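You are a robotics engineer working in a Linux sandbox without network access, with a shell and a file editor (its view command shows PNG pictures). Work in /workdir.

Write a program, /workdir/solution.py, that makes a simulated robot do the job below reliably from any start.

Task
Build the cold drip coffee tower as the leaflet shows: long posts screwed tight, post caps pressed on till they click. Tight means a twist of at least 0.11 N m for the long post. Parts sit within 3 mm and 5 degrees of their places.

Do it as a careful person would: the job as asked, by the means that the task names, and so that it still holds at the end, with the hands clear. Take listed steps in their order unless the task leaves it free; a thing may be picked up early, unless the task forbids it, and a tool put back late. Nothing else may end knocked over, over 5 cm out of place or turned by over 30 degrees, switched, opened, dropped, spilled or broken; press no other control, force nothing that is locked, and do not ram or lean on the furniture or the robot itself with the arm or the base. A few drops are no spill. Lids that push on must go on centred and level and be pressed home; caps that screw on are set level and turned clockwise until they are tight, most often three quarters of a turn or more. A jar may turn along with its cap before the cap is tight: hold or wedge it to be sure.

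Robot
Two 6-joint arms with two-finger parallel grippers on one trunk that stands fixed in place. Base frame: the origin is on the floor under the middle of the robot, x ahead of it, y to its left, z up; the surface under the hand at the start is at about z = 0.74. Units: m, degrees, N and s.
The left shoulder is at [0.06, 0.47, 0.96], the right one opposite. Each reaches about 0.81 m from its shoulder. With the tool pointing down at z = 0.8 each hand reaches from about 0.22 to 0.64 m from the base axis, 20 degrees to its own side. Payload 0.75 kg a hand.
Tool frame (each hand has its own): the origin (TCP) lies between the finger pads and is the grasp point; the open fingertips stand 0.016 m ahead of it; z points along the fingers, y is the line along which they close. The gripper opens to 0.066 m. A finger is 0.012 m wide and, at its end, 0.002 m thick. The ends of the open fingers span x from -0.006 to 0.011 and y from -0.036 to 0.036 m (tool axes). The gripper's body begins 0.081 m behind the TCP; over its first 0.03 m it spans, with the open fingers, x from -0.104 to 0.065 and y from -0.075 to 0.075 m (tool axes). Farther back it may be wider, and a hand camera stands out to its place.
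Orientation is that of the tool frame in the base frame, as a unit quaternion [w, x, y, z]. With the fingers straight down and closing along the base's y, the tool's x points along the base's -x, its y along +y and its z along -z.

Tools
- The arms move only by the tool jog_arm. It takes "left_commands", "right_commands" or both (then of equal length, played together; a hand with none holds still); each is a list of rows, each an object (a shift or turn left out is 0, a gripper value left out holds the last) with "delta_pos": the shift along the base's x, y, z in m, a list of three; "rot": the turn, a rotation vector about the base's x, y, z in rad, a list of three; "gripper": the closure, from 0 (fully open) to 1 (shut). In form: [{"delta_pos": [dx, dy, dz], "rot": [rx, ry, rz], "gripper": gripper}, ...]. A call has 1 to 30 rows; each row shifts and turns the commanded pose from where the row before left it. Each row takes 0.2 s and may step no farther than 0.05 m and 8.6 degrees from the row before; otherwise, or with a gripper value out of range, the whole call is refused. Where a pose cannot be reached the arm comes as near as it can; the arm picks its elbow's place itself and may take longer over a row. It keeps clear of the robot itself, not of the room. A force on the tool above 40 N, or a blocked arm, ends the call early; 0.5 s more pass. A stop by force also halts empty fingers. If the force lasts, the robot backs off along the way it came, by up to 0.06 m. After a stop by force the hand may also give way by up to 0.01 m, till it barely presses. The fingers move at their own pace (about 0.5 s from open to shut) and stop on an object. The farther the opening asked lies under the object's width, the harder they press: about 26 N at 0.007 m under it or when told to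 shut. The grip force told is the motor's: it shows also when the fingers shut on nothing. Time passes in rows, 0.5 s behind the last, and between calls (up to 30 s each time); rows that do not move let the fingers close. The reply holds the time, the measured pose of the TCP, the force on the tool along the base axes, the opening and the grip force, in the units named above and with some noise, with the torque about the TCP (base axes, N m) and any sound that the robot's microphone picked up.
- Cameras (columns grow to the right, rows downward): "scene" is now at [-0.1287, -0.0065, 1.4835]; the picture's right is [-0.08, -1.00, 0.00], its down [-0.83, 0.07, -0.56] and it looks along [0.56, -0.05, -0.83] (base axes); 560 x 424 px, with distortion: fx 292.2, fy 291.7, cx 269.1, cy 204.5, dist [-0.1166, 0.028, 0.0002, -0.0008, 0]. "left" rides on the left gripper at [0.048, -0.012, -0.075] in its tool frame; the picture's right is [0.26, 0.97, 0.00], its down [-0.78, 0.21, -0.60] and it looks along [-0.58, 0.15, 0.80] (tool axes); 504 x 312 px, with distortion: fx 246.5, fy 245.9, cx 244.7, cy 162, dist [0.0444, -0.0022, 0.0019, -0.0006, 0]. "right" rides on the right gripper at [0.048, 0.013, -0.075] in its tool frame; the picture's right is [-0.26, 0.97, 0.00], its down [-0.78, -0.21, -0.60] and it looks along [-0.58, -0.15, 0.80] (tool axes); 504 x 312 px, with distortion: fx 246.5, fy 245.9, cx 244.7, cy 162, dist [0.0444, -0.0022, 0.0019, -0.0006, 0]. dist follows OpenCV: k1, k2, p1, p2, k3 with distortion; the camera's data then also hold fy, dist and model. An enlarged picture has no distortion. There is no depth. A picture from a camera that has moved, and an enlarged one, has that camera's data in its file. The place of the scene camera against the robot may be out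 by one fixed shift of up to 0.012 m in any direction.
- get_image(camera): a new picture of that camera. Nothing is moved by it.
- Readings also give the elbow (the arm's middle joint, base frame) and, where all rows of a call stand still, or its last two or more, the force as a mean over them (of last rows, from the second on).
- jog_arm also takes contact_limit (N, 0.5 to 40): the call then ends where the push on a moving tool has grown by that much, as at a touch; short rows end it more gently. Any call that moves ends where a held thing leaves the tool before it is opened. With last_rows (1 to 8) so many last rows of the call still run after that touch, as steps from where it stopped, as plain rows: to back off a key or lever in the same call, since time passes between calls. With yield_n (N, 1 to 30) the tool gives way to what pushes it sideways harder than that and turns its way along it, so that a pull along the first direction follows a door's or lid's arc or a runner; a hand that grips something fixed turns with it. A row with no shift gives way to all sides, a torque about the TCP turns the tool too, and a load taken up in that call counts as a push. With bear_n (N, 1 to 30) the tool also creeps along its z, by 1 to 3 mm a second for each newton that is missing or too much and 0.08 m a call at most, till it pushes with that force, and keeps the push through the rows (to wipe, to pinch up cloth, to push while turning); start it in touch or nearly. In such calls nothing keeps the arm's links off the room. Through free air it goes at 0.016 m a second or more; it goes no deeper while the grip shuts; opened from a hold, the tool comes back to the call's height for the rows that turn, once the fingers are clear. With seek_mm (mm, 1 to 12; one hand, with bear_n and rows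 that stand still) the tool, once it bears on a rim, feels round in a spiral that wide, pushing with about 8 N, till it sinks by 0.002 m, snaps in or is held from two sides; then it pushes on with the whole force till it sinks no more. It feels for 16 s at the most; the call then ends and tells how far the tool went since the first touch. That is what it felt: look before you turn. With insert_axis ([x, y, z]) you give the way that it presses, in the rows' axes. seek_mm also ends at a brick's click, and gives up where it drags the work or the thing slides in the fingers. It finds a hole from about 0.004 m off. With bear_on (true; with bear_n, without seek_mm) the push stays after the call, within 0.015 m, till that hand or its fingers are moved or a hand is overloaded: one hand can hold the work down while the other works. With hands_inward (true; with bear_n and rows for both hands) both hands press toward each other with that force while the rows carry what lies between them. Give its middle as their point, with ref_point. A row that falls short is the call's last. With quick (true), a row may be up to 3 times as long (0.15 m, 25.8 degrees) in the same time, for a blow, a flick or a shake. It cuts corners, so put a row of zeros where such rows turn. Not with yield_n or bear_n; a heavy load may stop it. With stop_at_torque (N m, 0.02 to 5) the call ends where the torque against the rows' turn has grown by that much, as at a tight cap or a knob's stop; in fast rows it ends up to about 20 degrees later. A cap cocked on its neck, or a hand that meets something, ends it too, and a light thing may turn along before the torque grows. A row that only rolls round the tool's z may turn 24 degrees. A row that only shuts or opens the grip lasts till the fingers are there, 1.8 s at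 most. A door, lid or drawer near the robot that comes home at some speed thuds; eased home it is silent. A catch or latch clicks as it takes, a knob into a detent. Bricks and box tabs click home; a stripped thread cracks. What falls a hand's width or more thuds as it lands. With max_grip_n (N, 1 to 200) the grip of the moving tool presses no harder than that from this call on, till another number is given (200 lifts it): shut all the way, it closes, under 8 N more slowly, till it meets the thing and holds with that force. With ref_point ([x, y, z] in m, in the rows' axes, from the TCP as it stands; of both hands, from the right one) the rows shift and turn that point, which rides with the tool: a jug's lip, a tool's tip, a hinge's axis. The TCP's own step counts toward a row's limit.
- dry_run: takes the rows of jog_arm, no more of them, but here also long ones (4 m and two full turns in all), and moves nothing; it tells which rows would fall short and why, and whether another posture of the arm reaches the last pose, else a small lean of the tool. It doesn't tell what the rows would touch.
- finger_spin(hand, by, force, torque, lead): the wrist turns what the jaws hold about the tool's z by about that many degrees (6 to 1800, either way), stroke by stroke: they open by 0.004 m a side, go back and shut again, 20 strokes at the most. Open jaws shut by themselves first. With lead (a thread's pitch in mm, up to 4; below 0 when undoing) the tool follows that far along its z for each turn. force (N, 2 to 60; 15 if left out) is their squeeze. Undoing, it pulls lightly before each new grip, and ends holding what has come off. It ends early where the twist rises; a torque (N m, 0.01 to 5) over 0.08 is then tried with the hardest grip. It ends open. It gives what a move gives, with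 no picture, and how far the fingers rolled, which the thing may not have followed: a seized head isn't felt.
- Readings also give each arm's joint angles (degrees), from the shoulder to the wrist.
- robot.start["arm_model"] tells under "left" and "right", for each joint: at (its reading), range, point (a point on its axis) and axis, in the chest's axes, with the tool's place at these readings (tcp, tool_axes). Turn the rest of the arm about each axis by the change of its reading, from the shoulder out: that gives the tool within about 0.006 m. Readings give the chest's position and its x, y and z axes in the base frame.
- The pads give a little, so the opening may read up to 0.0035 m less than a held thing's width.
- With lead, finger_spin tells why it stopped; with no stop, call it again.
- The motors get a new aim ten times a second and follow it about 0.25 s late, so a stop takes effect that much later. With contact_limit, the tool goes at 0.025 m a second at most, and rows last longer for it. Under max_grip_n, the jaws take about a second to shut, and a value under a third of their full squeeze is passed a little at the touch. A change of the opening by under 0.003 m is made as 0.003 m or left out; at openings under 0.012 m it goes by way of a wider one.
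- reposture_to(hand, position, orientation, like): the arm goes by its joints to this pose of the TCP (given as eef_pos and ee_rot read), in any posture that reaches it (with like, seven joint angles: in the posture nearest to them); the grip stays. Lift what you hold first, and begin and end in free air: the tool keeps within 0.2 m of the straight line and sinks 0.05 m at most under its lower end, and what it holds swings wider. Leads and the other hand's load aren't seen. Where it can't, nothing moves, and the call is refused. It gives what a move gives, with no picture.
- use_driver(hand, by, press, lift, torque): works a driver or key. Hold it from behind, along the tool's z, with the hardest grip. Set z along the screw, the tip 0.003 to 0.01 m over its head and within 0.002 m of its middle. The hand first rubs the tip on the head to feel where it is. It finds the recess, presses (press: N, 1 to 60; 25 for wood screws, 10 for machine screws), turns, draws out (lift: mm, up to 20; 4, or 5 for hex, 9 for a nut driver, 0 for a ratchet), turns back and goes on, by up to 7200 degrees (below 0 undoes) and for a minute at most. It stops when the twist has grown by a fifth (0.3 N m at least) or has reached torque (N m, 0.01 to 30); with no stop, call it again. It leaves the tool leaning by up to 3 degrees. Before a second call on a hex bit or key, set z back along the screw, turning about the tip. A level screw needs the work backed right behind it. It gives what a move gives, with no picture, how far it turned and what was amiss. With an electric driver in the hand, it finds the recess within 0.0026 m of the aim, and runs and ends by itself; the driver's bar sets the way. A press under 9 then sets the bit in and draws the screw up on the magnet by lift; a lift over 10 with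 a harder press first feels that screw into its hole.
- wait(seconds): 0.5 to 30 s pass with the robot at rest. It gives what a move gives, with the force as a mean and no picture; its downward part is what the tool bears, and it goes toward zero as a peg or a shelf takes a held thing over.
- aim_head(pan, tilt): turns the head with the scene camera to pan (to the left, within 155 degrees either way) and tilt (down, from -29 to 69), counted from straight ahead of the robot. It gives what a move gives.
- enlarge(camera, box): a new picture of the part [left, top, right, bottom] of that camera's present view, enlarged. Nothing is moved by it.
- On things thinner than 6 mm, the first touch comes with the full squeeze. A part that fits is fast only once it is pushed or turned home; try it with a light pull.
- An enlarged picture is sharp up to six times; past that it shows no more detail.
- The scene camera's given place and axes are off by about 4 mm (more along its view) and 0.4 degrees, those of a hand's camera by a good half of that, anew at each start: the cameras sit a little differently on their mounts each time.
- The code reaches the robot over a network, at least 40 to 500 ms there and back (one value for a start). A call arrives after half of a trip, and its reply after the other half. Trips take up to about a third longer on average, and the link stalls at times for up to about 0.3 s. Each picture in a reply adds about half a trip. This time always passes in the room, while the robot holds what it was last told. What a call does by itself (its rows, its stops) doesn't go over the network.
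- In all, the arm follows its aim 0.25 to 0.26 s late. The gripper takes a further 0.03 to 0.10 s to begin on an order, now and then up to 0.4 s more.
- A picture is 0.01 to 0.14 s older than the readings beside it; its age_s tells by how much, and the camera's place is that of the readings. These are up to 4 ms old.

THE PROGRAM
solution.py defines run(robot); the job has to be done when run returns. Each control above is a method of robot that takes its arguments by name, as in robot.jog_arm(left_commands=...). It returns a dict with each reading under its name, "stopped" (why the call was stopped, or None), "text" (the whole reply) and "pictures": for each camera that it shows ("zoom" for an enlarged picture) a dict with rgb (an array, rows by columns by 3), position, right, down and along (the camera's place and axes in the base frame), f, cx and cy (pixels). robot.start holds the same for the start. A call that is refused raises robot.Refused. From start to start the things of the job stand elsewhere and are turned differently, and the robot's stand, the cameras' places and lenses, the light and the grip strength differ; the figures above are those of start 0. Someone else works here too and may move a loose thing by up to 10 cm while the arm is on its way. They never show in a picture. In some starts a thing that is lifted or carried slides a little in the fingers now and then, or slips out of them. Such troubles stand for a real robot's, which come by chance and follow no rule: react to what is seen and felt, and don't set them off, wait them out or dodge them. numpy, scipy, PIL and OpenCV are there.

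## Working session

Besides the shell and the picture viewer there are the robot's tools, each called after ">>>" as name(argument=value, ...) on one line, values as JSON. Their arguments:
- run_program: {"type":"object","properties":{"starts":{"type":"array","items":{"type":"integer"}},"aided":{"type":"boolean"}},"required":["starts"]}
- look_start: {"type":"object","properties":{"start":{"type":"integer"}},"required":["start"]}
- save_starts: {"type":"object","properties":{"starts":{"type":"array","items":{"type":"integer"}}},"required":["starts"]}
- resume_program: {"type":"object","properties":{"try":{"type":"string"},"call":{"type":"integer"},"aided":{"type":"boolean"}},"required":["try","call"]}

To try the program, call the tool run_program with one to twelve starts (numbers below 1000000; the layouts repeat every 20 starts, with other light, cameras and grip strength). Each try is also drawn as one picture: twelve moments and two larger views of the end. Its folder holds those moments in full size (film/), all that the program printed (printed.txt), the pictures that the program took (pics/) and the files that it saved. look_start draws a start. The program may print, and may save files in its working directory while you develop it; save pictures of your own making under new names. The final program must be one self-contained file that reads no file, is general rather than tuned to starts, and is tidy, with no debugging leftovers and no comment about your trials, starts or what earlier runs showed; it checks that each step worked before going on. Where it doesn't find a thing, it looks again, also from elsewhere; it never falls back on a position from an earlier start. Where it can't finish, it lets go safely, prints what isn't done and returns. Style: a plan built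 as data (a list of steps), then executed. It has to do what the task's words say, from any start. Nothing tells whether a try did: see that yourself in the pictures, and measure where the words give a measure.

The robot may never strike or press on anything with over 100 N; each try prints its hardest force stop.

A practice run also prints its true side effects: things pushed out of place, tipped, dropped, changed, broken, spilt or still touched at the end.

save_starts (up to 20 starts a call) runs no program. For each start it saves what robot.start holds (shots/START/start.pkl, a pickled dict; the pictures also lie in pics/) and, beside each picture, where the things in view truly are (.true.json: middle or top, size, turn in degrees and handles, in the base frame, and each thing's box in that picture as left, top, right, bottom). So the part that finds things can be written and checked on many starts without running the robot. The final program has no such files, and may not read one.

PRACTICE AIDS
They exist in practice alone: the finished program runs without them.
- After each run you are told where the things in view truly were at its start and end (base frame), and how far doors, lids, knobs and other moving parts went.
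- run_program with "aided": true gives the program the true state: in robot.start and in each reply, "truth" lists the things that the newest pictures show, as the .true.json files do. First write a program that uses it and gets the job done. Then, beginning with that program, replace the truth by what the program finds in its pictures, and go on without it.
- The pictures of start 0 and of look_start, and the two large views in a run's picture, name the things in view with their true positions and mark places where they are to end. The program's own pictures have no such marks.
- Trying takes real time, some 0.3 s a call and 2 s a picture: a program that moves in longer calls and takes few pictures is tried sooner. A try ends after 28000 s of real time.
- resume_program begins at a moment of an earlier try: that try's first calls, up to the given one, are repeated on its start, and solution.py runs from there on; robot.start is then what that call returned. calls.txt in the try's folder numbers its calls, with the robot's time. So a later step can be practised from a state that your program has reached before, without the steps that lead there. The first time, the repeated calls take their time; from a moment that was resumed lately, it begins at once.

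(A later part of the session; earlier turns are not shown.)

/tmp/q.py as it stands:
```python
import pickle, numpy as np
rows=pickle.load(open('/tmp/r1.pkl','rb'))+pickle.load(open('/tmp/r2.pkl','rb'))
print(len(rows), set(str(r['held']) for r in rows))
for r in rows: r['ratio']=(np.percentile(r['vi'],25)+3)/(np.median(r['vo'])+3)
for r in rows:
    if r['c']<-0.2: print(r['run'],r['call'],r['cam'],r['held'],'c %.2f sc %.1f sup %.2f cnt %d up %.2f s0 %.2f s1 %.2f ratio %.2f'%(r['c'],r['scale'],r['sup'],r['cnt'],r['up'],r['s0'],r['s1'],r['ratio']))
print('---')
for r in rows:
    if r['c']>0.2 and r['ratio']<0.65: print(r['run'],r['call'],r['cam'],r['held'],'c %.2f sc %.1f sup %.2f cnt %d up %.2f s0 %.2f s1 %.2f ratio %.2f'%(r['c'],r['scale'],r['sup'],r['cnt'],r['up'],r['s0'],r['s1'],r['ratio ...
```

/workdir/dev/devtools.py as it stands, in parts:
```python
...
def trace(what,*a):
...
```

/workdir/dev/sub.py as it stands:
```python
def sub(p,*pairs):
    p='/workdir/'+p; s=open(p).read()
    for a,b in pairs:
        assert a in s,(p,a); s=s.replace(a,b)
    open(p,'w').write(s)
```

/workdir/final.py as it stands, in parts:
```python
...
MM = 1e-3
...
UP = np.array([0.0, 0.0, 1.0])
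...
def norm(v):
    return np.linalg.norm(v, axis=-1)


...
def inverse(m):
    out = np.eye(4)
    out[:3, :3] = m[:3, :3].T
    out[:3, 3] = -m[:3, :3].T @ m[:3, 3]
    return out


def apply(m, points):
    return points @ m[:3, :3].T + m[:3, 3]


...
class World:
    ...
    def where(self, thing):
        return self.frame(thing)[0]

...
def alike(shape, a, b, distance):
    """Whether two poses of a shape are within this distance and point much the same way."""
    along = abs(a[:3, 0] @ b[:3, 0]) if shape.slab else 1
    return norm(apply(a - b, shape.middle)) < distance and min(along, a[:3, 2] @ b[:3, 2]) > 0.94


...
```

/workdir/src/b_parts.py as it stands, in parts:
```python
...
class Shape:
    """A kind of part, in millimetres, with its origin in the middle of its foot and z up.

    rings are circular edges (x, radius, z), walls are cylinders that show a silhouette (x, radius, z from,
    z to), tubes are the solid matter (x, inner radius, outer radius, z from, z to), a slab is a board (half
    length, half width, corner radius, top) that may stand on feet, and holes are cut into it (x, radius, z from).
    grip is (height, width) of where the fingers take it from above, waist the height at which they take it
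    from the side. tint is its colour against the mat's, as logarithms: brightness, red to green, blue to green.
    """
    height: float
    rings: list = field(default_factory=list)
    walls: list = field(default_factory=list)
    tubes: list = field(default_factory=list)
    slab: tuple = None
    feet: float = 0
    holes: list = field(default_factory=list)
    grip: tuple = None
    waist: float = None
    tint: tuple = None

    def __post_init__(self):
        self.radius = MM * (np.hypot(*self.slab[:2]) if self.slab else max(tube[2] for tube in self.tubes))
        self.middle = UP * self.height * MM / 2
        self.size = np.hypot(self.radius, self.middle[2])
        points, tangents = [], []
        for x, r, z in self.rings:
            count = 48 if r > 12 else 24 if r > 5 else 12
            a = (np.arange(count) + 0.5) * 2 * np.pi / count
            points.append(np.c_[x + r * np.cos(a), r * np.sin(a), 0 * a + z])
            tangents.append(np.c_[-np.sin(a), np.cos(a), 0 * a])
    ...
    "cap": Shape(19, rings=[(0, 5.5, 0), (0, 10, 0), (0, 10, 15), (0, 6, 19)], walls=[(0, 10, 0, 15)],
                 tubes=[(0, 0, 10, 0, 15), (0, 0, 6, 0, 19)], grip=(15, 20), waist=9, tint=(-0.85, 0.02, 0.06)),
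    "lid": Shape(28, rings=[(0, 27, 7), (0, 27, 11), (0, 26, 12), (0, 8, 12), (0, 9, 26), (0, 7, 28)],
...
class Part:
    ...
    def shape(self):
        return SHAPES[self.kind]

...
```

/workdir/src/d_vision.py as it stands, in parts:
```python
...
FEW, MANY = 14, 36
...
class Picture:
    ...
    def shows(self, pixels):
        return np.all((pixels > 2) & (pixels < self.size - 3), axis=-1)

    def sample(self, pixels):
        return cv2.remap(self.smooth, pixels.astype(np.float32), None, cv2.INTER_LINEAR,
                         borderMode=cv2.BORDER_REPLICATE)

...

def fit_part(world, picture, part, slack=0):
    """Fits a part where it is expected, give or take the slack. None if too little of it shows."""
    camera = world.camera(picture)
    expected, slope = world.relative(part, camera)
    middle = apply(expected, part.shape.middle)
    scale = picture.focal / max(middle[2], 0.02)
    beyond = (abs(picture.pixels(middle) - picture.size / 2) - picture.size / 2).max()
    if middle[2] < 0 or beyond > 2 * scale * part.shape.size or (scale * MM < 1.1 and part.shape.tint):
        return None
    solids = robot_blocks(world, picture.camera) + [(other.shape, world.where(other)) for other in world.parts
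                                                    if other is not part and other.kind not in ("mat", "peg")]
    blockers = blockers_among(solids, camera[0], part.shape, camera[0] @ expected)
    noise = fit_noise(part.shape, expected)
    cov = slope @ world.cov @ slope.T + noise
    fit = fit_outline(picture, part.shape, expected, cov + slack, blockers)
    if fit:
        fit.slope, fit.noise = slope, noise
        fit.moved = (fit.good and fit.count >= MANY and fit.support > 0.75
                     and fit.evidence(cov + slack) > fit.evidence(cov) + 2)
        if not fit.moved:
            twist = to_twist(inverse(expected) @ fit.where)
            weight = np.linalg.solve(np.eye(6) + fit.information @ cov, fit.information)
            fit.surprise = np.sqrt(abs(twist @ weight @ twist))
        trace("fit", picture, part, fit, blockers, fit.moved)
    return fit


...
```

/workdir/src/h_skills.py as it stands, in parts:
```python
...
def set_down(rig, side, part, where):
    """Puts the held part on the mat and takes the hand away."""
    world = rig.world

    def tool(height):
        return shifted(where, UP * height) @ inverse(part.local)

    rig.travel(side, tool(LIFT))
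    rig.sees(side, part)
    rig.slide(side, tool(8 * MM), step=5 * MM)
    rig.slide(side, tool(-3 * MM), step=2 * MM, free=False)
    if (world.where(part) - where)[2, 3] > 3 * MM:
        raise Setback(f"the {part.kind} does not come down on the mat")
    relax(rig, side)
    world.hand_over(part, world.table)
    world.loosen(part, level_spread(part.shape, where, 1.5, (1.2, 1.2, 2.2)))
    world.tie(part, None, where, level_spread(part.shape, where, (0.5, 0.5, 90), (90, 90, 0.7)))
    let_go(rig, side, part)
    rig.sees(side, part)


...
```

```bash
cd /workdir; cat src/g_motion.py; cat runs/025_start112/printed.txt runs/025_start116/printed.txt
```

```text
# ---------------------------------------------------------------- driving the robot

STIFFNESS = np.array([130.0, 190.0, 190.0, 45.0, 90.0, 40.0])
STIR = 0.06 * DEG


def joint_lead(side, q, ways):
    """How far the joints' commands must lead them when they last moved these ways (-1 to 1)."""
    reach = norm((links(side, q)[2] - SHOULDER[side])[:2])
    friction = np.array([0.07, 1.4 * reach, 0.38, 0.16, 0.2, 0.04])
    return (ways * friction + [0, -1.2 * reach, 0.3, 0, -0.8, 0]) * DEG


def levers(side, q, point):
    """How each joint moves a point of the tool frame, one row a joint."""
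    tool, twists = forward(side, q)
    return twists[3:].T + np.cross(twists[:3].T, apply(tool, point))


def read_pose(reply, side):
    w, *axis = reply[side + "_ee_rot"]
    angle = 2 * np.arctan2(norm(axis), w)
    return pose(reply[side + "_eef_pos"], np.array(axis) / norm(axis) * angle)


def read_joints(reply, side):
    angles = np.array(reply[side + "_joint angles"])[[0, 1, 3, 4, 5, 6]] * DEG
    return angles * ([-1, 1, 1, -1, 1, -1] if side == "left" else 1)


class Rig:
    """The robot and what it knows. aim is each arm's commanded pose, ways how each joint last moved."""

    def __init__(self, robot):
        self.robot, self.world = robot, World()
        self.lenses, self.clicks = robot.start["pictures"], 0
        self.note(robot.start)
        self.mount = {side: inverse(self.world.reading[side]) @ camera_pose(self.lenses[side]) for side in SIDES}
        self.ways = {side: np.zeros(6) for side in SIDES}
        self.aim = {}
        for side in SIDES:
            self.rest_aim(side)
        robot.aim_head(pan=0, tilt=54)
        self.scene_pose = self.take("scene").given

    def note(self, reply):
        for side in SIDES:
            self.world.note_arm(side, read_pose(reply, side), read_joints(reply, side), reply[side + "_finger_gap"])
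        self.reply = reply
        self.clicks += any(sound in str(reply.get("heard")) for sound in ("snap", "click"))
        return reply

    def send(self, side, aims, closure=None, **options):
        """Plays commanded poses, one a row. Gives why the robot stopped early, or None."""
        rows = []
        for aim in aims:
            last = self.aim[side]
            shift, turn = aim[:3, 3] - last[:3, 3], rotation_vector(aim[:3, :3] @ last[:3, :3].T)
            count = int(max(norm(shift) / 0.049, norm(turn) / (8.5 * DEG))) + 1
            rows += [{"delta_pos": (shift / count).tolist(), "rot": (turn / count).tolist()} for _ in range(count)]
            self.aim[side] = aim
        if closure is not None:
            rows[0]["gripper"] = closure
        return self.jog(side, rows, **options)

    def jog(self, side, rows, **options):
        for first in range(0, len(rows), 30):
            reply = self.note(self.robot.jog_arm(**{side + "_commands": rows[first:first + 30]}, **options))
            trouble = reply["stopped"] or next((key for key in reply if "out of reach" in key), None)
            if trouble:
                self.rest_aim(side)
                return trouble
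        return None

    def rest_aim(self, side):
        """Takes the arm to be at rest and free, so that its command is its reading plus the friction lag."""
        self.aim[side] = self.command(side, joints_for(side, self.world.reading[side]))

    def command(self, side, q):
        return forward(side, q + joint_lead(side, q, self.ways[side]))[0]

    def follow(self, side, path, free=True):
        """Moves through joint angles, leading each joint by its friction so that it ends where it should."""
        at = joints_for(side, self.world.reading[side])
        aims = []
        for q in path:
            moves = abs(q - at) > STIR
            self.ways[side] = np.where(moves, np.sign(q - at), self.ways[side])
            at = np.where(moves, q, at)
            aims.append(self.command(side, q))
        stopped = self.send(side, aims + aims[-1:])
        trace("follow", self, side, path)
        if free:
            self.rest_aim(side)
        if stopped:
            raise Setback(f"the {side} arm was stopped: {stopped}")

    def angles(self, side, tool):
        """The joint readings at which the tool truly has this pose."""
        q = joints_for(side, self.world.reading_for(side, tool))
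        if q[2] < ELBOW_OFFSET + 3 * DEG or abs(q[5]) > 174.5 * DEG:
            raise Setback(f"a pose is out of reach of the {side} arm")
        return q

    def travel(self, side, tool):
        """Goes to a tool pose by a way that is clear of all known things."""
        *path, goal = plan_path(self.world, side, self.angles(side, tool))
        self.follow(side, path[1:] + [path[-1] + (goal - path[-1]) * share for share in (0.55, 0.85, 1)])

    def slide(self, side, tool, step=10 * MM, free=True):
        """Goes to a tool pose along a straight line."""
        start = self.world.where(side)
        away = to_twist(inverse(start) @ tool)
        count = int(max(norm(away[3:]) / step, norm(away[:3]) / (4 * DEG))) + 1
        self.follow(side, [self.angles(side, between(start, tool, (k + 1) / count)) for k in range(count)], free)

    def home_in(self, side, tool, point=np.zeros(3), sideways=0.5 * MM, upright=1.5 * MM, tries=4):
        """Corrects the tool's pose until a point of the tool frame is this near to where it should be."""
        for _ in range(tries):
            off = apply(self.world.where(side), point) - apply(tool, point)
            if norm(off[:2]) < sideways and abs(off[2]) < upright:
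                return
            self.slide(side, tool)

    def push(self, side, force, point=np.zeros(3), rows=2):
        """Makes a point of the tool frame, which touches something, push on it with this force."""
        q = joints_for(side, self.world.reading[side])
        bend = levers(side, q, point) @ force / STIFFNESS
        self.ways[side] = np.where(abs(bend) > STIR / 2, np.sign(bend), 0)
        last, aim = self.aim[side], self.command(side, q + bend)
        return self.send(side, [between(last, aim, (k + 1) / rows) for k in range(rows)])

    def roll(self, side, angle, step, **options):
        """Turns the last joint alone, to this angle."""
        start = self.aim[side]
        turn = angle - joints_for(side, start)[5]
        count = int(abs(turn) / step) + 1
        row = {"rot": (start[:3, 2] * turn / count).tolist()}
        self.aim[side] = start @ about(2, turn)
        return self.jog(side, [row] * count, **options)

    def twist_felt(self, side):
        """The torque that opposes the roll of the tool, with the joint's friction in it."""
        return -self.world.reading[side][:3, 2] @ self.reply[side + "_torque"]

    def set_fingers(self, side, gap):
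        if abs(self.world.gap[side] - gap) > 2.5 * MM:
            self.send(side, [self.aim[side]] * 2, closure=float(1 - gap / FULL_OPENING))
        return self.world.gap[side]

    def park(self, side):
        tool = tool_at(SHOULDER[side] + [0.25, 0, 0.15])
        if norm(self.world.where(side)[:3, 3] - tool[:3, 3]) > 0.04:
            self.travel(side, tool)

    def camera_now(self, camera):
        if camera == "scene":
            return self.scene_pose @ from_twist(self.world.state[self.world.camera_error[camera]])
        return self.world.where(camera) @ self.mount[camera]

    def take(self, camera, middle=0, zoom=1):
        """An enlarged picture around a pixel of the camera's plain view."""
        size = np.array(PICTURE_SIZE[camera])
        corner = np.clip(middle - size / zoom / 2, 0, size - size / zoom)
        box = [int(round(v)) for v in np.r_[corner, corner + size / zoom]]
        data = self.robot.enlarge(camera=camera, box=box)["pictures"]["zoom"]
        self.world.renew(self.world.shake[camera], spread(0.04, 0.1))
        return Picture(camera, data["rgb"], camera_pose(data), data["f"], (data["cx"], data["cy"]))

    def plain_pixels(self, camera, points):
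        lens = self.lenses[camera]
        seen = apply(inverse(self.camera_now(camera)), points)
        rays = np.clip(seen[:, :2] / np.maximum(seen[:, 2:], 0.01), -1.2, 1.2)
        square = (rays ** 2).sum(axis=1, keepdims=True)
        k1, k2 = lens.get("dist", (0, 0))[:2]
        return lens["f"] * rays * (1 + k1 * square + k2 * square ** 2) + [lens["cx"], lens["cy"]]

    def overview(self, corners):
        """One sharp picture of the area between these corners, put together from enlarged pictures."""
        focal, tile = 1400.0, np.array([520, 380])
        seen = apply(inverse(self.scene_pose), corners)
        rays = seen[:, :2] / seen[:, 2:]
        counts = np.round(np.ptp(rays, axis=0) * focal / tile + 0.2).astype(int)
        centre = counts * tile / 2 - focal * (rays.min(axis=0) + rays.max(axis=0)) / 2
        size = tuple((counts * tile).tolist())
        rgb, painted = np.zeros((*size[::-1], 3), np.float32), np.zeros(size[::-1], bool)
        for middle in tile * (np.array(list(np.ndindex(*counts))) + 0.5):
            point = apply(self.camera_now("scene"), np.r_[(middle - centre) / focal, 1])
            piece = self.take("scene", self.plain_pixels("scene", point[None])[0], focal / self.lenses["scene"]["f"])
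            scale = focal / piece.focal
            onto = np.c_[np.eye(2) * scale, centre - scale * piece.centre]
            layer = cv2.warpAffine(piece.rgb + np.float32(1), onto, size, flags=cv2.INTER_CUBIC,
                                   borderMode=cv2.BORDER_REPLICATE).clip(1)
            inside = cv2.warpAffine(np.ones(piece.rgb.shape[:2], np.float32), onto, size) > 0.999
            if (inside & painted).any():
                layer *= np.median(rgb[inside & painted] / layer[inside & painted], axis=0)
            rgb[~painted] = layer[~painted]
            painted |= inside
        return Picture("scene", rgb, self.scene_pose, focal, centre)

    def close_up(self, camera, subjects, border):
        """A picture framed on these parts."""
        size = np.array(PICTURE_SIZE[camera])
        points = np.vstack([apply(self.world.where(part), part.shape.skin()) for part in subjects])
        pixels = np.clip(self.plain_pixels(camera, points), 0, size)
        low, high = pixels.min(axis=0), pixels.max(axis=0)
        zoom = np.clip((size / (high - low + 2 * border)).min(), *((4.5, 6) if camera == "scene" else (1, 2.5)))
        return self.take(camera, (low + high) / 2, zoom)

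    def sees(self, side, part, supports=(), border=30):
        """Looks at a part, and at those that are to bear it, from the head and from the hand.

        True if it is where it should be, False if it is not, None if too little of it shows to tell."""
        world, subjects = self.world, [part, *supports]
        far = self.close_up("scene", subjects, border)
        from_far = observe(world, far, [subject for subject in subjects if subject.carrier != side])
        trace("look", self, far, subjects)
        if supports and supports[0] in from_far and from_far[supports[0]].bad:
            raise Setback(f"the {supports[0].kind} is not where it was")
        near = self.close_up(side, subjects, border)
        from_near = observe(world, near, [other for other in world.parts if other.shape.tint], part)
        trace("look", self, near, subjects)
        if part.carrier == side:
            clearly = part in from_near and from_near[part].good and from_near[part].support > 0.83
            from_far = observe(world, far, [part], fresh=clearly)
            trace("look", self, far, subjects)
        fits = [fits[part] for fits in (from_far, from_near) if part in fits]
        return True if any(fit.good for fit in fits) else False if any(fit.bad for fit in fits) else None
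put on: second cap: the cap does not go into its place
put on: second cap: the cap does not go into its place
put on: second cap: the cap does not go into its place
put on: second cap: the cap does not go into its place
put on: second cap: the cap does not come down on the mat
put on: second cap: the cap does not go into its place
clear the hands: the cap does not come down on the mat
clear the hands: the cap does not come down on the mat
clear the hands: the cap does not come down on the mat
clear the hands: the cap does not come down on the mat
clear the hands: the right arm was stopped: stopped in row 7 (right hand): the force on the tool passed its limit at 42 N (the readings are from after the stop); the commanded pose is now the measured one
clear the hands: the right arm was stopped: stopped in row 8 (right hand): the force on the tool passed its limit at 52 N (the readings are from after the stop); the commanded pose is now the measured one
Not done: put on: second cap; press home: second cap; put on: water cup; put on: lid; inspect: tower
put on: first long post: the cap is not where it was
put on: first long post: the fingers did not close on the cap
put on: first long post: the right arm was stopped: stopped in row 9 (right hand): the force on the tool passed its limit at 40 N (the readings are from after the stop); the commanded pose is now the measured one
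put on: second cap: the cap does not go into its place
put on: second cap: the cap does not come down on the mat
put on: second cap: the cap does not come down on the mat
put on: second cap: the cap does not come down on the mat
put on: second cap: the cap does not come down on the mat
put on: second cap: the cap does not come down on the mat
clear the hands: the cap does not come down on the mat
clear the hands: the cap does not come down on the mat
clear the hands: the cap does not come down on the mat
clear the hands: the cap does not come down on the mat
clear the hands: the cap does not come down on the mat
clear the hands: the cap does not come down on the mat
Not done: put on: second cap; press home: second cap; put on: water cup; put on: lid; inspect: tower
```

```bash
cd /workdir; python3 /tmp/q.py | cut -c1-130 | sed -n '/---/,$p' | head -40; python3 /tmp/q.py | sed '/---/,$d' | awk '$NF>0.4 && $(NF-4)>0.6' | cut -c1-130; grep -n "def apply" -A4 src/a_geometry.py; cat dev/sub.py; cat dev/ck.py
```

```text
---
024_start104 707 scene None c 0.74 sc 1.6 sup 0.91 cnt 43 up 1.00 s0 0.81 s1 0.72 ratio 0.56
024_start104 714 scene right c 0.74 sc 1.6 sup 0.80 cnt 25 up 1.00 s0 0.21 s1 0.17 ratio 0.57
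024_start106 834 right None c 0.87 sc 1.7 sup 0.96 cnt 42 up 1.00 s0 0.73 s1 0.60 ratio 0.65
022_start36 678 scene right c 0.71 sc 1.7 sup 0.83 cnt 23 up 1.00 s0 0.29 s1 0.33 ratio 0.62
024_start101 803 right None c 0.73 sc 1.8 sup 0.94 cnt 34 up 1.00 s0 0.76 s1 0.58 ratio 0.57
024_start103 729 scene None c 0.75 sc 1.7 sup 0.98 cnt 45 up 1.00 s0 0.73 s1 0.64 ratio 0.51
024_start107 515 left None c 0.23 sc 1.4 sup 0.92 cnt 26 up 1.00 s0 0.80 s1 0.82 ratio 0.53
024_start107 525 left None c 0.37 sc 1.4 sup 0.92 cnt 49 up 1.00 s0 0.74 s1 0.65 ratio 0.51
024_start107 810 scene right c 0.82 sc 2.3 sup 0.86 cnt 21 up 1.00 s0 0.51 s1 0.48 ratio 0.54
022_start52 518 right None c -0.93 sc 1.8 sup 0.95 cnt 19 up -0.71 s0 0.77 s1 0.71 ratio 0.73
022_start72 69 right None c -0.99 sc 1.3 sup 1.00 cnt 29 up -0.70 s0 0.64 s1 0.72 ratio 0.47
63:def apply(m, points):
64-    return points @ m[:3, :3].T + m[:3, 3]
65-
66-
67-def shifted(m, shift):
def sub(p,*pairs):
    p='/workdir/'+p; s=open(p).read()
    for a,b in pairs:
        assert a in s,(p,a); s=s.replace(a,b)
    open(p,'w').write(s)
# load a checkpoint offline: job=ck('018_start12',788)
exec(open('/workdir/dev/common.py').read())
class _Q(pickle.Unpickler):
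    def persistent_load(s,n): return None if n=='robot' else globals()[n]
def ck(run,n): return _Q(open(f'/workdir/runs/{run}/ck/{n}.pkl','rb')).load()
def overview_at(run,job,n):
    d=load(run); r=[r for r in d['rec'] if r['call']==n and r['camera']=='scene'][0]; w=job.world
    for h in SIDES: w.note_arm(h,r['reading'][h],r['joints'][h],r['gap'][h])
    return Picture('scene',cv2.imread('/workdir/runs/%s/ov/%03d_raw.png'%(run,n))[:,:,::-1].astype(np.float32),r['given'],r['focal'],r['centre'])
def crop(w,pic,shape,W,s=4,size=300):
    where=inverse(w.camera(pic)[0])@W; c=pic.pixels(apply(where,shape.middle))
    M=np.array([[s,0,size/2-c[0]*s],[0,s,size/2-c[1]*s]]); im=cv2.warpAffine(np.clip(pic.rgb,0,255).astype(np.uint8),M,(size,size),flags=cv2.INTER_CUBIC)
    for x,y in visible_outline(pic,shape,where).pixels*s+M[:,2]: cv2.circle(im,(int(x),int(y)),1,(0,255,0),-1)
    return im
def tint_of(world,picture,shape,where):
    mat, camera = world.of_kind("mat")[0], world.camera(picture)[0]; colours=[]
    for points in (apply(where, shape.middle + 0.6 * (shape.skin() - shape.middle)), apply(inverse(camera) @ world.where(mat), MAT_SPOTS)):
        pixels = picture.pixels(points); pixels = pixels[picture.shows(pixels) & (points[:, 2] > 0.02)]
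        if len(pixels)<12: return None
        colours.append(np.median(picture.sample(pixels[None])[0], axis=0) + 5)
    r,g,b=np.log(colours[0]/colours[1]); return np.array([(r+g+b)/3,r-g,b-g])
def first_look(run):
    n=sorted(int(f.split('/')[-1][:-4]) for f in glob.glob(f'/workdir/runs/{run}/ck/*.pkl'))[0]
    job=ck(run,n); w=job.world; d=load(run); k=min(int(f.split('/')[-1][:3]) for f in glob.glob(f'/workdir/runs/{run}/ov/*_raw.png')); pic=overview_at(run,job,k)
    r=[r for r in d['rec'] if r['call']==k][0]
    w.state[w.camera_error['scene']]=to_twist(inverse(r['given'])@r['cam']); w.cov[w.camera_error['scene'],w.camera_error['scene']]=spread(.1,1)
    for b in job.boards:
        for kind,W,c in r['parts']:
            if kind==b.kind: w.restart(b,W,spread(.2,1))
    job.rig.park=lambda s:None; job.rig.overview=lambda a:pic; job.examined=[]
    return job,pic,r
```

```bash
cd /workdir; cat > /tmp/e.py <<'E'
exec(open('/workdir/dev/sub.py').read())
sub('src/b_parts.py',
('''    from the side. tint is its colour against the mat's, as logarithms: brightness, red to green, blue to green.
''','''    from the side. tint is its colour against the mat's, as logarithms: brightness, red to green, blue to green.
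    socket is (radius, length of the body) of a blind hole in the foot of a part whose ends look much alike.
'''),
('''    tint: tuple = None

''','''    tint: tuple = None
    socket: tuple = None

'''),
('''grip=(15, 20), waist=9, tint=(-0.85, 0.02, 0.06)),''','''grip=(15, 20), waist=9, tint=(-0.85, 0.02, 0.06),
                 socket=(5.5, 15)),'''))
sub('src/d_vision.py',
('''def fit_part(world''','''def wrong_end_first(picture, shape, where):
    """Whether the end of a part that faces the camera shows a dark socket where it has none, or lacks its socket."""
    radius, length = np.array(shape.socket) * MM
    eye = inverse(where)[:3, 3]
    facing = eye[2] / norm(eye)
    a = np.arange(16) * np.pi / 8
    rings = np.array([0.3, 0.55, 0.73, 0.85, 1.27, 1.45, 1.63])[:, None, None] * np.c_[np.cos(a), np.sin(a), 0 * a]
    pixels = picture.pixels(apply(where, rings * radius + UP * length * (facing > 0)))
    grey = picture.sample(pixels).mean(axis=2) + 3
    middle_to_rim = np.percentile(grey[:4], 25) / np.median(grey[4:])
    contradicts = middle_to_rim < 0.42 if facing > 0 else middle_to_rim > 0.75
    return contradicts and abs(facing) > 0.35 and picture.shows(pixels).all()


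def fit_part(world'''),
('''        fit.slope, fit.noise = slope, noise
''','''        fit.slope, fit.noise = slope, noise
        if part.shape.socket and fit.count >= MANY and wrong_end_first(picture, part.shape, fit.where):
            trace("WRONG END", picture.camera, fit.support, fit.count)
            fit.support = 0
'''))
sub('src/h_skills.py',('''    if (world.where(part) - where)[2, 3] > 3 * MM:
''','''    if (world.where(part) - where)[2, 3] > 7 * MM:
'''))
E
python3 /tmp/e.py; cat dev/x0.py | head -120; cat dev/mk.sh; ls runs/025_start116 runs/025_start116/pics | head -20; ls runs/025_start116/pics | wc -l
```

```text
#!/bin/sh
# usage: mk.sh experiment.py
cd /workdir; cat src/[a-y]_*.py "$@" dev/devtools.py > solution.py; python3 -m py_compile solution.py
runs/025_start116:
calls.txt
film
film.png
pics
printed.txt
solution.py

runs/025_start116/pics:
000_left.json
000_left.png
000_right.json
000_right.png
000_scene.json
000_scene.png
002_zoom.json
002_zoom.png
006_zoom.json
006_zoom.png
007_zoom.json
882
```

```bash
cd /workdir; sh dev/mk.sh dev/x0.py; cat dev/lg.sh; sed -n 1,200p dev/devtools.py | cut -c1-220
```

```text
#!/bin/sh
# usage: lg.sh RUN from to [width]
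awk -v a=$2 -v b=$3 '{n=substr($1,2)+0; if(n>=a&&n<=b)print}' /workdir/runs/$1/log.txt | sed -E 's/(left|right) joints allow a turn[^|]*\|? ?//' | cut -c1-${4:-210}


# ======== dev only
import pickle, time, threading, os, sys, traceback, types
np.set_printoptions(precision=2,suppress=True,linewidth=220)
KIND={'drip tower base':'base','small carafe':'carafe','tower shelf':'shelf','wooden lid':'lid','post cap':'cap','grey drying mat':'mat','coffee tower leaflet':'leaflet'}
U=np.repeat([DEG,MM],3)
_L=[]; _REC=[]; _OFF=[0]
os.makedirs('ov',exist_ok=True); os.makedirs('ck',exist_ok=True)
_LOG=open('log.txt','w',buffering=1)
def _n(): return len(_CALLS)+_OFF[0]
def log(*a): print('[%d %.0f]'%(_n(),_T[0]),*a,file=_LOG)
_CALLS=[]; _T=[0]
class _P(pickle.Pickler):
    def persistent_id(s,o):
        if isinstance(o,Spy): return 'robot'
        if isinstance(o,(type,types.FunctionType)) and _G.get(o.__name__) is o: return o.__name__
class _Q(pickle.Unpickler):
    def persistent_load(s,n): return s.robot if n=='robot' else _G[n]
def trace(what,*a):
    if what=='fit': _L.append(a[1:])
    elif what in('tint','board'): pass
    elif what=='look':
        rig,pic,subj=a; w=rig.world
        im=np.clip(pic.rgb,0,255).astype(np.uint8); big=im.shape[1]>600
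        if big: cv2.imwrite('ov/%03d_raw.png'%_n(),im[:,:,::-1])
        last=list({id(x[0]):x for x in _L if x[0].found}.values()) if big or len(_L)>20 else list(_L)
        for part,fit,bl,mv in last:
            for x,y in visible_outline(pic,part.shape,fit.where,bl).pixels: cv2.circle(im,(int(x*16),int(y*16)),10,(0,255,0) if fit.good else (255,0,0),-1,cv2.LINE_AA,4)
        cv2.imwrite('ov/%03d.jpg'%_n(),im[:,:,::-1],[cv2.IMWRITE_JPEG_QUALITY,85])
        log('look',pic.camera,int(pic.focal),' '.join('%s%s%s:%.2f/%d/%.1f'%('MOVED ' if mv else '' if f.good else '!','*' if p in subj else '',p.kind.replace(' ','')[:6],f.support,f.count,f.surprise) for p,f,bl,mv in la
        _REC.append(dict(call=_n(),camera=pic.camera,given=pic.given,focal=pic.focal,centre=pic.centre,joints=dict(w.joints),reading=dict(w.reading),gap=dict(w.gap),cam=w.camera(pic)[0],ways={h:rig.ways[h].copy() for h i
            parts=[(p.kind,w.where(p),p.carrier if p.carrier in SIDES else None) for p in w.parts],fits=[(w.parts.index(p) if p in w.parts else -1,f.where,f.support,f.count,f.good) for p,f,bl,mv in last]))
        _L.clear()
    elif what=='follow':
        rig,side,path=a; r=rig.world.reading[side]; q=joints_for(side,r); want=forward(side,path[-1])[0]
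        log('  move',side,len(path),'q',np.round(q/DEG).astype(int),'dq',(q-path[-1])/DEG,'dp',np.round((r-want)[:3,3]/MM,1),'w',''.join('-0+'[int(v)+1] for v in rig.ways[side]),'F',np.round(rig.reply[side+'_wrist_force'
    elif what=='SURVEY':
        job=a[0]; w=job.world
        log('SURVEY lost',[p.kind for p in w.stock if not p.found],'tower',len(job.tower),' | '.join('%s %s'%(p.kind[:7],np.round(apply(w.where(p),p.shape.middle)/MM).astype(int))+(' t%d'%(tilt(w.where(p))/DEG) if tilt(w
    elif what=='LEG':
        job,leg=a; w=job.world; t=w.where(leg.part)@leg.grasp; e=leg.end@leg.grasp
        log('LEG',leg.part.kind,leg.side,'RELAY' if leg.relay else '','cost %.1f'%leg.cost,'grasp lean %.0f'%(np.arccos(np.clip(-leg.grasp[2,2],-1,1))/DEG),'from',np.round(w.where(leg.part)[:3,3]/MM),np.round(joints_for(
    elif what=='STEP':
        job,step=a; log('STEP',step,'cpu %.0f'%time.process_time())
        with open('ck/%d.pkl'%_n(),'wb') as f:
            reply=job.rig.reply; job.rig.reply={k:v for k,v in reply.items() if k!='pictures'}
            lenses=job.rig.lenses; job.rig.lenses={c:{k:v for k,v in d.items() if k!='rgb'} for c,d in lenses.items()}
            ov=job.overview; job.overview=None; _P(f).dump(job); job.overview=ov; job.rig.reply=reply; job.rig.lenses=lenses
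        if str(step)==_G.get('STOP_AT'): raise SystemExit
    else: log(what,*a)
class Spy:
    def __init__(s,r): s._r=r; s.start=r.start; s.Refused=r.Refused; s.truth=r.start.get('truth')
    def __getattr__(s,n):
        f=getattr(s._r,n)
        def g(**k):
            r=f(**k); _T[0]=r.get('time_s',_T[0])
            if r.get('truth'): s.truth=r['truth']
            _CALLS.append((n,k,{a:b for a,b in r.items() if a!='pictures'}))
            if n not in('jog_arm','enlarge','get_image') or r.get('stopped') or 'heard' in r or len(k)>1 and n=='jog_arm': log('CALL',n,{a:b for a,b in k.items() if 'commands' not in a},' | '.join(l for l in r['text'].sp
            return r
        return g
def truth_of(rig,part):
    c=apply(rig.world.where(part),part.shape.middle)
    ts=[t for t in (rig.robot.truth or []) if KIND.get(t['name'],t['name'])==part.kind and 'centre' in t]
    if not ts: return None
    t=min(ts,key=lambda t:norm(c-t['centre'])); return '%s true %s tilt %s yaw %s est-true %s tilt %.1f'%(part.kind,t['centre'],t.get('tilt'),t.get('yaw'),np.round((c-t['centre'])/MM,1),tilt(rig.world.where(part))/DEG)
def calib(w):
    for h in SIDES: log(h,w.state[w.arm_error[h]]/DEG,'cam',w.state[w.camera_error[h]]/U,'+-',np.sqrt(np.diag(w.cov))[w.camera_error[h]]/U)
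    log('scene',w.state[w.camera_error['scene']]/U,'table',to_twist(w.table.local)/U)
_G=globals(); _run=run; _init=Job.__init__
if _G.get('CKPT'):
    def _resume(job,robot):
        import io,base64,zlib
        q=_Q(io.BytesIO(zlib.decompress(base64.b64decode(CKPT)))); q.robot=robot; job.__dict__.update(q.load().__dict__); _OFF[0]=CKCALL; job.troubles=(Setback,robot.Refused)
        log('resumed; pose differences',[np.round((read_pose(robot.start,h)-job.world.reading[h])[:3,3]/MM,1) for h in SIDES] if 'left_eef_pos' in robot.start else list(robot.start))
    Job.__init__=_resume
def run(robot):
    def dump(): pickle.dump(dict(calls=_CALLS,rec=_REC,off=_OFF[0]),open('rec.pkl','wb'))
    def bark():
        print('WATCHDOG',flush=True)
        for f in sys._current_frames().values(): traceback.print_stack(f,file=sys.stdout)
        sys.stdout.flush(); dump(); os._exit(3)
    cv2.setNumThreads(1)
    t=threading.Timer(int(_G.get('DOG',6000)),bark); t.daemon=True; t.start(); t0=time.time()
    try: _run(Spy(robot))
    except SystemExit: pass
    except Exception: traceback.print_exc(file=_LOG); print(traceback.format_exc()[-600:])
    finally: t.cancel(); dump(); log('end real %.0f cpu %.0f'%(time.time()-t0,time.process_time()))
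```

>>> run_program(starts=[112,116])

```text
start 112: the program ran to its end; ended at 1489 s after 960 calls; force stops 0; side effects: none; picture: runs/026_start112/film.png
truly, at the start (base frame, m): drip tower base middle [0.459, -0.106, 0.765], turned -91.0 degrees; small carafe middle [0.372, 0.055, 0.781], turned 149.0 degrees; short post middle [0.507, -0.277, 0.794], turned -91.0 degrees; tower shelf middle [0.512, 0.248, 0.754], turned 167.0 degrees; short post middle [0.506, -0.337, 0.794], turned -91.0 degrees; tower shelf middle [0.511, -0.441, 0.754], turned -17.0 degrees; filter cup middle [0.327, 0.227, 0.776], turned -66.0 degrees; stem filter middle [0.299, 0.15, 0.779], turned -91.0 degrees; water cup middle [0.413, -0.264, 0.784], turned 120.0 degrees; wooden lid middle [0.3, -0.219, 0.762], turned -110.0 degrees; long post middle [0.511, 0.063, 0.806], turned -91.0 degrees; post cap middle [0.465, 0.162, 0.757], turned -122.0 degrees; long post middle [0.512, 0.123, 0.806], turned -91.0 degrees; post cap middle [0.576, -0.263, 0.751], turned -72.0 degrees; grey drying mat middle [0.414, -0.106, 0.749], turned -91.0 degrees; coffee tower leaflet middle [0.693, -0.084, 0.873], turned -93.0 degrees
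truly, at the end (base frame, m): drip tower base middle [0.448, -0.114, 0.765], turned -88.0 degrees; small carafe middle [0.448, -0.113, 0.798], turned 153.0 degrees; short post middle [0.451, -0.184, 0.918], turned -118.0 degrees; tower shelf middle [0.448, -0.114, 0.948], turned 92.0 degrees; short post middle [0.445, -0.044, 0.918], turned -74.0 degrees; tower shelf middle [0.448, -0.114, 0.866], turned 92.0 degrees; filter cup middle [0.448, -0.115, 0.88], turned 13.0 degrees; stem filter middle [0.447, -0.117, 0.887], turned 123.0 degrees; water cup middle [0.448, -0.115, 0.97], turned 152.0 degrees; wooden lid middle [0.447, -0.115, 1.013], turned -168.0 degrees; long post middle [0.451, -0.184, 0.829], turned 1.0 degrees; post cap middle [0.445, -0.044, 0.964], turned 164.0 degrees; long post middle [0.445, -0.044, 0.829], turned -133.0 degrees; post cap middle [0.451, -0.184, 0.964], turned -164.0 degrees
put on: carafe: the carafe is not where it was
put on: second cap: the right arm was stopped: right hand out of reach, approached as far as the arm can
The tower is built.

start 116: the program ran to its end; ended at 1237 s after 988 calls; force stops 0; side effects: none; picture: runs/026_start116/film.png
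truly, at the start (base frame, m): drip tower base middle [0.42, -0.044, 0.765], turned -91.0 degrees; small carafe middle [0.366, 0.139, 0.781], turned 128.0 degrees; short post middle [0.468, -0.215, 0.794], turned -91.0 degrees; tower shelf middle [0.403, 0.328, 0.754], turned 27.0 degrees; short post middle [0.467, -0.275, 0.794], turned -91.0 degrees; tower shelf middle [0.516, -0.358, 0.753], turned -3.0 degrees; filter cup middle [0.262, 0.313, 0.776], turned 172.0 degrees; stem filter middle [0.319, 0.054, 0.779], turned 162.0 degrees; water cup middle [0.26, -0.115, 0.784], turned -129.0 degrees; wooden lid middle [0.262, -0.256, 0.762], turned 28.0 degrees; long post middle [0.472, 0.125, 0.806], turned -91.0 degrees; post cap middle [0.536, -0.087, 0.751], turned -172.0 degrees; long post middle [0.473, 0.185, 0.806], turned -91.0 degrees; post cap middle [0.501, -0.272, 0.757], turned 92.0 degrees; grey drying mat middle [0.375, -0.044, 0.749], turned -91.0 degrees; coffee tower leaflet middle [0.644, -0.058, 0.873], turned -90.0 degrees
truly, at the end (base frame, m): drip tower base middle [0.411, -0.049, 0.765], turned -91.0 degrees; small carafe middle [0.411, -0.048, 0.798], turned 130.0 degrees; short post middle [0.41, -0.119, 0.918], turned -106.0 degrees; tower shelf middle [0.411, -0.049, 0.948], turned 90.0 degrees; short post middle [0.412, 0.021, 0.918], turned -91.0 degrees; tower shelf middle [0.411, -0.049, 0.866], turned 89.0 degrees; filter cup middle [0.412, -0.048, 0.88], turned -144.0 degrees; water cup middle [0.411, -0.05, 0.97], turned 172.0 degrees; wooden lid middle [0.411, -0.05, 1.013], turned -48.0 degrees; long post middle [0.41, -0.119, 0.829], turned 11.0 degrees; post cap middle [0.41, -0.119, 0.964], turned -41.0 degrees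; long post middle [0.412, 0.021, 0.829], turned -114.0 degrees; post cap middle [0.412, 0.021, 0.964], turned 166.0 degrees
put on: second long post: the right arm was stopped: right hand out of reach, approached as far as the arm can
put on: carafe: a pose is out of reach of the right arm
put on: carafe: the right arm was stopped: right hand out of reach, approached as far as the arm can
The tower is built.
```

```bash
cd /workdir; for r in 026_start112 026_start116; do echo == $r; grep -E "WRONG|SETBACK|LEG cap|EXAMINED|STEP put on: (first|second) cap|end real" runs/$r/log.txt | cut -c1-260; done
```

```text
== 026_start112
[13 10] WRONG END scene 0.503453 81
[13 10] WRONG END scene 0.503453 81
[13 10] WRONG END scene 0.48416424 85
[54 117] WRONG END right 0.59685767 81
[54 117] WRONG END right 0.5970751 81
[54 117] WRONG END right 0.8625 80
[54 117] WRONG END right 0.5712443 94
[54 117] WRONG END right 0.59612155 94
[54 117] WRONG END right 0.987013 77
[54 117] WRONG END right 0.987013 77
[54 117] WRONG END right 0.6739649 82
[54 117] WRONG END right 0.75172913 80
[54 117] WRONG END right 0.96153843 78
[54 117] WRONG END right 0.987013 77
[54 117] EXAMINED True None [ 578.83 -264.6   751.75] [ 0.69  0.11 -0.71]
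[329 561] SETBACK put on: carafe the carafe is not where it was
[689 1082] STEP put on: first cap cpu 114
[698 1088] LEG cap left  cost 4.0 grasp lean 30 from [469. 164. 751.] [-47.  40.  94.  43.  39. -95.] to [448. -43. 960.] [-52.  41.  48.  -3.  61.   6.]
[749 1175] STEP put on: second cap cpu 125
[758 1181] LEG cap right RELAY cost 24.5 grasp lean 130 from [ 573. -263.  762.] [13. 55. 62. 28. 64. 14.] to [333.  45. 762.] [ 55.  45.  88.  62.  25. -88.]
[789 1251] SETBACK put on: second cap the right arm was stopped: right hand out of reach, approached as far as the arm can
[793 1256] STEP put on: second cap cpu 136
[802 1260] LEG cap left  cost 10.9 grasp lean 75 from [335.  46. 761.] [-53.  37.  94. -14.  38.  46.] to [ 453. -183.  961.] [-65.  53.  49.  82.  22.  93.]
[960 1484] end real 2694 cpu 161
== 026_start116
[13 8] WRONG END scene 0.5603264 81
[13 8] WRONG END scene 0.67981803 45
[13 8] WRONG END scene 0.60493827 81
[13 8] WRONG END scene 0.60493827 81
[13 8] WRONG END scene 0.56851596 89
[54 102] WRONG END right 0.63362205 81
[54 102] WRONG END right 0.60851127 82
[54 102] WRONG END right 0.63812786 81
[54 102] WRONG END right 0.6571249 81
[54 102] WRONG END right 0.6668686 81
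[54 102] WRONG END right 0.6082697 90
[54 102] WRONG END right 0.67330354 88
[54 102] WRONG END right 0.56309724 96
[54 102] WRONG END right 0.7340323 78
[54 102] WRONG END right 0.753467 79
[54 102] WRONG END right 0.7554399 80
[54 102] WRONG END right 0.7469059 88
[54 102] WRONG END right 0.7408171 76
[54 102] WRONG END right 0.66612715 91
[54 102] WRONG END right 0.6350909 81
[54 102] WRONG END right 0.5709547 93
[54 102] WRONG END right 0.7726542 89
[54 102] WRONG END right 0.78491396 78
[54 102] EXAMINED True None [539.81 -83.53 749.81] [ 0.54 -0.42 -0.72]
[172 256] LEG cap right RELAY cost 32.5 grasp lean 160 from [534. -79. 757.] [ 47.  63.  47. -26.  63. 112.] to [292. 151. 765.] [71. 63. 45. -6. 48. 14.]
[181 283] SETBACK put on: second long post the right arm was stopped: right hand out of reach, approached as far as the arm can
[315 464] LEG cap right RELAY cost 41.3 grasp lean 160 from [533. -79. 757.] [ 47.  62.  48. -26.  63. 110.] to [289. 151. 765.] [69. 61. 48.  1. 44. 21.]
[322 487] SETBACK put on: carafe a pose is out of reach of the right arm
[336 501] LEG cap right RELAY cost 47.9 grasp lean 160 from [533. -79. 756.] [ 46.  62.  47. -24.  63. 107.] to [292. 111. 765.] [ 67.  53.  66.   9.  36. -42.]
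[345 527] SETBACK put on: carafe the right arm was stopped: right hand out of reach, approached as far as the arm can
[359 541] LEG cap right RELAY cost 53.4 grasp lean 160 from [533. -79. 757.] [ 47.  63.  46. -26.  64. 109.] to [289. 152. 765.] [69. 61. 48.  1. 45. 22.]
[722 941] STEP put on: first cap cpu 173
[731 946] LEG cap right  cost 3.4 grasp lean 20 from [ 502. -270.  748.] [ 30.  36.  99. -26.  34.  65.] to [413.  24. 956.] [54. 40. 48.  2. 72. -6.]
[787 1019] STEP put on: second cap cpu 183
[796 1024] LEG cap left RELAY cost 16.7 grasp lean 110 from [288. 152. 764.] [-40.  28. 119. -46.  37. -64.] to [443. 280. 758.] [-26.  27. 117.  -5.  16.   9.]
[833 1066] LEG cap left  cost 7.0 grasp lean 60 from [441. 277. 756.] [-28.  55.  64.   1.  91.   2.] to [ 412. -116.  957.] [-69.  41.  64.  60.  38. -76.]
[988 1235] end real 2389 cpu 215
```

```bash
cd /workdir; sh dev/lg.sh 026_start116 172 182 230; echo; sh dev/lg.sh 026_start116 315 323 230; echo;  sh dev/lg.sh 026_start116 336 346 230; echo;  sh dev/lg.sh 026_start116 359 392 230
```

```text
[172 256] look scene 1400 mat:0.94/118/1.1 leafle:1.00/42/0.8 base:0.95/217/0.4 shelf:0.98/273/0.5 shelf:0.91/278/0.6 longpo:0.95/84/0.4 longpo:0.94/98/1.0 shortp:0.92/97/0.7 shortp:0.92/97/0.8 waterc:0.91/159/1.3 carafe:0.88/142/
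[172 256] SURVEY lost [] tower 2 base [419 -41 765] | long po [475 129 806] | carafe [368 142 781] | shelf [ 523 -355  751] t4 | filter  [264 316 774] | stem fi [322  57 779] | short p [ 473 -212  793] | short p [ 473 -272  793] |
[172 256] STEP put on: second long post cpu 61
[172 256] SEATED? second long post [237.13 -62.29 -26.13] 0.3 None
[172 256] LEG cap right RELAY cost 32.5 grasp lean 160 from [534. -79. 757.] [ 47.  63.  47. -26.  63. 112.] to [292. 151. 765.] [71. 63. 45. -6. 48. 14.]
[173 277]   move right 20 q [ 49  56  52 -28  66 110] dq [ 0.02  0.16  0.57  0.33 -0.37 -0.44] dp [-2.4 -0.5 -5.2] w ++---+ F [-12 -14   3] 
[175 278] look scene 1673 
[176 278] look right 619 *cap:0.87/75/2.8
[177 279]   move right 1 q [ 49  57  51 -29  66 111] dq [ 0.1  -0.07  0.37 -0.42  0.02  0.46] dp [-0.7 -1.  -0.6] w -+--++ F [-15 -17   2] 
[178 281]   move right 4 q [ 48  61  49 -28  64 110] dq [-0.11 -0.17  0.3   0.44 -0.56 -0.03] dp [ 0.   0.8 -0.3] w -+-+-- F [-15 -17   4] 
[179 281] look scene 1673 
[180 281] look right 619 MOVED *cap:0.96/75/2.4
[181 283]   move right 5 q [ 47  70  31 -26  79 120] dq [ 0.08 -5.56 11.03 -0.8  -6.57 -1.21] dp [-0.6 -1.   1.8] w -+-+++ F [-18 -20   4] 
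[181 283] SETBACK put on: second long post the right arm was stopped: right hand out of reach, approached as far as the arm can

[315 464] look scene 1400 mat:0.93/118/0.9 leafle:0.98/49/0.7 base:1.00/179/0.4 shelf:0.99/273/0.7 shelf:0.91/278/0.6 longpo:0.96/98/0.5 longpo:0.94/84/0.3 shortp:0.89/97/0.6 shortp:0.94/97/0.2 waterc:0.88/159/1.4 carafe:0.86/142/
[315 464] SURVEY lost [] tower 3 base [413 -46 764] | carafe [366 142 781] | shelf [ 518 -354  754] t5 | filter  [262 316 774] | stem fi [320  57 778] | short p [ 471 -212  794] | short p [ 470 -272  795] | shelf [403 332 751] t6 
[315 464] SEATED? carafe [187.18  47.45 -16.69] 0.1 None
[315 464] LEG cap right RELAY cost 41.3 grasp lean 160 from [533. -79. 757.] [ 47.  62.  48. -26.  63. 110.] to [289. 151. 765.] [69. 61. 48.  1. 44. 21.]
[316 484]   move right 27 q [ 49  55  53 -27  66 109] dq [ 0.35  0.18  0.56 -0.02 -0.03  0.11] dp [-4.4  0.4 -4.9] w +++--+ F [3 5 3] 
[317 484] look scene 1673 
[318 484] look right 622 MOVED *cap:0.93/76/2.1
[319 486]   move right 4 q [ 48  63  37 -25  78 117] dq [-0.08  0.19 -0.16  0.07  0.05 -0.13] dp [ 0.4 -0.5 -1.2] w -+-+++ F [-18 -21   3] 
[320 487]   move right 4 q [ 47  66  37 -25  75 117] dq [ 0.12 -0.24  0.49 -0.22 -0.3   0.4 ] dp [-0.6  0.4  0.3] w -+---+ F [-17 -18   4] 
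[321 487] look scene 1673 
[322 487] look right 619 MOVED *cap:0.90/75/2.1
[322 487] SETBACK put on: carafe a pose is out of reach of the right arm

[336 501] look scene 1400 mat:0.93/117/0.9 leafle:0.98/48/0.3 base:1.00/179/0.3 shelf:0.97/273/0.5 shelf:0.90/278/0.3 longpo:0.95/98/0.4 longpo:0.95/84/0.2 shortp:0.90/97/0.6 shortp:0.92/97/0.4 waterc:0.93/159/0.9 carafe:0.87/142/
[336 501] SURVEY lost [] tower 3 base [413 -45 765] | carafe [366 142 781] | shelf [ 519 -354  754] t5 | filter  [262 316 774] | stem fi [321  57 779] | short p [ 471 -212  794] | short p [ 470 -272  795] | shelf [403 332 751] t6 
[336 501] SEATED? carafe [187.19  47.38 -16.71] 0.1 None
[336 501] LEG cap right RELAY cost 47.9 grasp lean 160 from [533. -79. 756.] [ 46.  62.  47. -24.  63. 107.] to [292. 111. 765.] [ 67.  53.  66.   9.  36. -42.]
[337 521]   move right 27 q [ 49  55  54 -26  65 106] dq [ 0.28 -0.26  1.64 -0.29 -1.14  0.15] dp [-3.9 -0.2 -5.6] w +++--+ F [3 3 3] 
[339 522] look scene 1673 !*cap:0.88/17/8.4
[340 522] look right 619 *cap:0.98/75/2.2
[341 524]   move right 1 q [ 47  56  52 -24  65 104] dq [-0.33 -0.02  0.01  0.17  0.29 -0.11] dp [ 1.3 -3.2 -0.2] w -+-++- F [-15 -16   2] 
[342 525]   move right 4 q [ 47  60  49 -24  63 103] dq [ 0.26  0.24 -0.46  0.07  0.36 -0.01] dp [-1.6  2.3 -0.2] w -+---- F [-15 -16   5] 
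[343 525] look scene 1673 
[344 525] look right 617 MOVED *cap:0.96/75/2.4
[345 527]   move right 6 q [ 47  70  30 -26  79 117] dq [-0.15 -4.63  9.21 -0.34 -5.76 -1.66] dp [ 0.6 -1.4  0.9] w ++--++ F [-18 -20   3] 
[345 527] SETBACK put on: carafe the right arm was stopped: right hand out of reach, approached as far as the arm can

[359 541] look scene 1400 mat:0.94/119/0.9 leafle:1.00/48/0.7 base:1.00/179/1.6 shelf:0.98/273/1.5 shelf:0.91/278/1.9 longpo:0.94/84/1.1 longpo:0.92/84/0.4 shortp:0.94/97/2.0 shortp:0.94/97/1.5 waterc:0.90/159/1.8 carafe:0.86/142/
[359 541] SURVEY lost [] tower 3 base [412 -45 765] | carafe [366 142 781] | shelf [ 518 -354  754] t4 | filter  [261 317 774] | stem fi [320  57 779] | short p [ 470 -211  794] | short p [ 469 -271  795] | shelf [403 332 752] t6 
[359 541] SEATED? carafe [187.19  47.34 -16.72] 0.1 None
[359 541] LEG cap right RELAY cost 53.4 grasp lean 160 from [533. -79. 757.] [ 47.  63.  46. -26.  64. 109.] to [289. 152. 765.] [69. 61. 48.  1. 45. 22.]
[360 561]   move right 27 q [ 49  55  53 -27  67 108] dq [ 0.17 -0.25  1.34 -0.29 -0.43  0.13] dp [-3.3 -2.1 -4.2] w +++--+ F [2 2 4] 
[362 562] look scene 1673 
[363 562] look right 619 MOVED *cap:0.94/78/1.8
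[364 563]   move right 2 q [ 50  54  58 -30  61 107] dq [ 0.53 -0.41  0.39  0.35 -0.51  0.97] dp [-4.2  5.6  1.7] w +-+--- F [11 14 -5] 
[365 565]   move right 4 q [ 47  59  54 -31  59 104] dq [-0.52  0.21  0.18 -0.02  0.17 -0.83] dp [ 2.2 -6.  -3.3] w -+---- F [-15 -16   4] 
[366 565] look scene 1673 
[367 565] look right 619 *cap:0.98/75/1.2
[368 567]   move right 4 q [ 48  60  53 -31  59 106] dq [-0.14 -0.2   0.44 -0.12 -0.39 -0.27] dp [ 0.8 -1.3 -0. ] w ++---+ F [-12 -15   5] 
[369 568]   move right 1 q [ 48  60  53 -31  59 106] dq [ 0.03 -0.11  0.22 -0.11 -0.15  0.43] dp [-0.2  0.   0.2] w ++-+++ F [-11 -12   4] 
[371 569] look scene 1673 
[372 569] look right 617 *cap:0.86/77/1.1
[372 569] look scene 1673 
[373 571]   move right 5 q [ 48  59  52 -31  62 105] dq [ 0.01  0.7  -0.41 -0.01  0.32  0.07] dp [-0.7 -1.1 -5.2] w +-+++- F [13 13 -8] 
[374 573]   move right 3 q [ 48  57  52 -30  64 104] dq [ 0.06  0.59 -0.6   0.12  1.13 -0.26] dp [-1.8 -1.9 -3.3] w +-+++- F [ 2  0 -8] 
[375 573] look scene 1668 
[376 573] look right 622 *cap:0.97/77/3.2
[376 573] look scene 1668 
[376 573] picked [ 0.7   0.03 -0.16  0.19 -0.05 -0.37] 0.019 None
[377 580]   move right 28 q [69 57 47  3 50 17] dq [-0.93  0.24 -1.99  2.78  1.5  -1.61] dp [4.4 2.4 8.2] w ++++-- F [0 1 4] 
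[378 580] look scene 1688 
[379 580] look right 617 MOVED *cap:0.96/77/1.0
[379 580] look scene 1688 
[380 582]   move right 8 q [69 59 50  3 45 16] dq [-0.02  0.05 -0.23 -0.01  0.43 -0.02] dp [ 0.1 -0.4  0.3] w ++++-- F [1 4 4] 
[381 584]   move right 6 q [69 60 50  3 44 16] dq [-0.03 -0.15 -0.25 -0.06  0.64  0.04] dp [ 0.3 -0.4  2.3] w ++++-- F [ -6 -16   9] 
[385 589]   move right 5 q [69 51 61  3 42 15] dq [ 0.07  0.47 -0.56 -0.14  0.26  0.24] dp [-0.2  1.  -2.1] w --++-- F [ 9 24 -6] 
[386 589] look scene 1686 
[387 589] look right 621 *cap:0.94/76/2.0
[388 596]   move right 29 q [  0 -20 100  -1 101  -2] dq [-0.01  0.48 -2.26  0.55  1.17 -0.38] dp [3.1 1.9 9.5] w --+--- F [9 0 7] 
```

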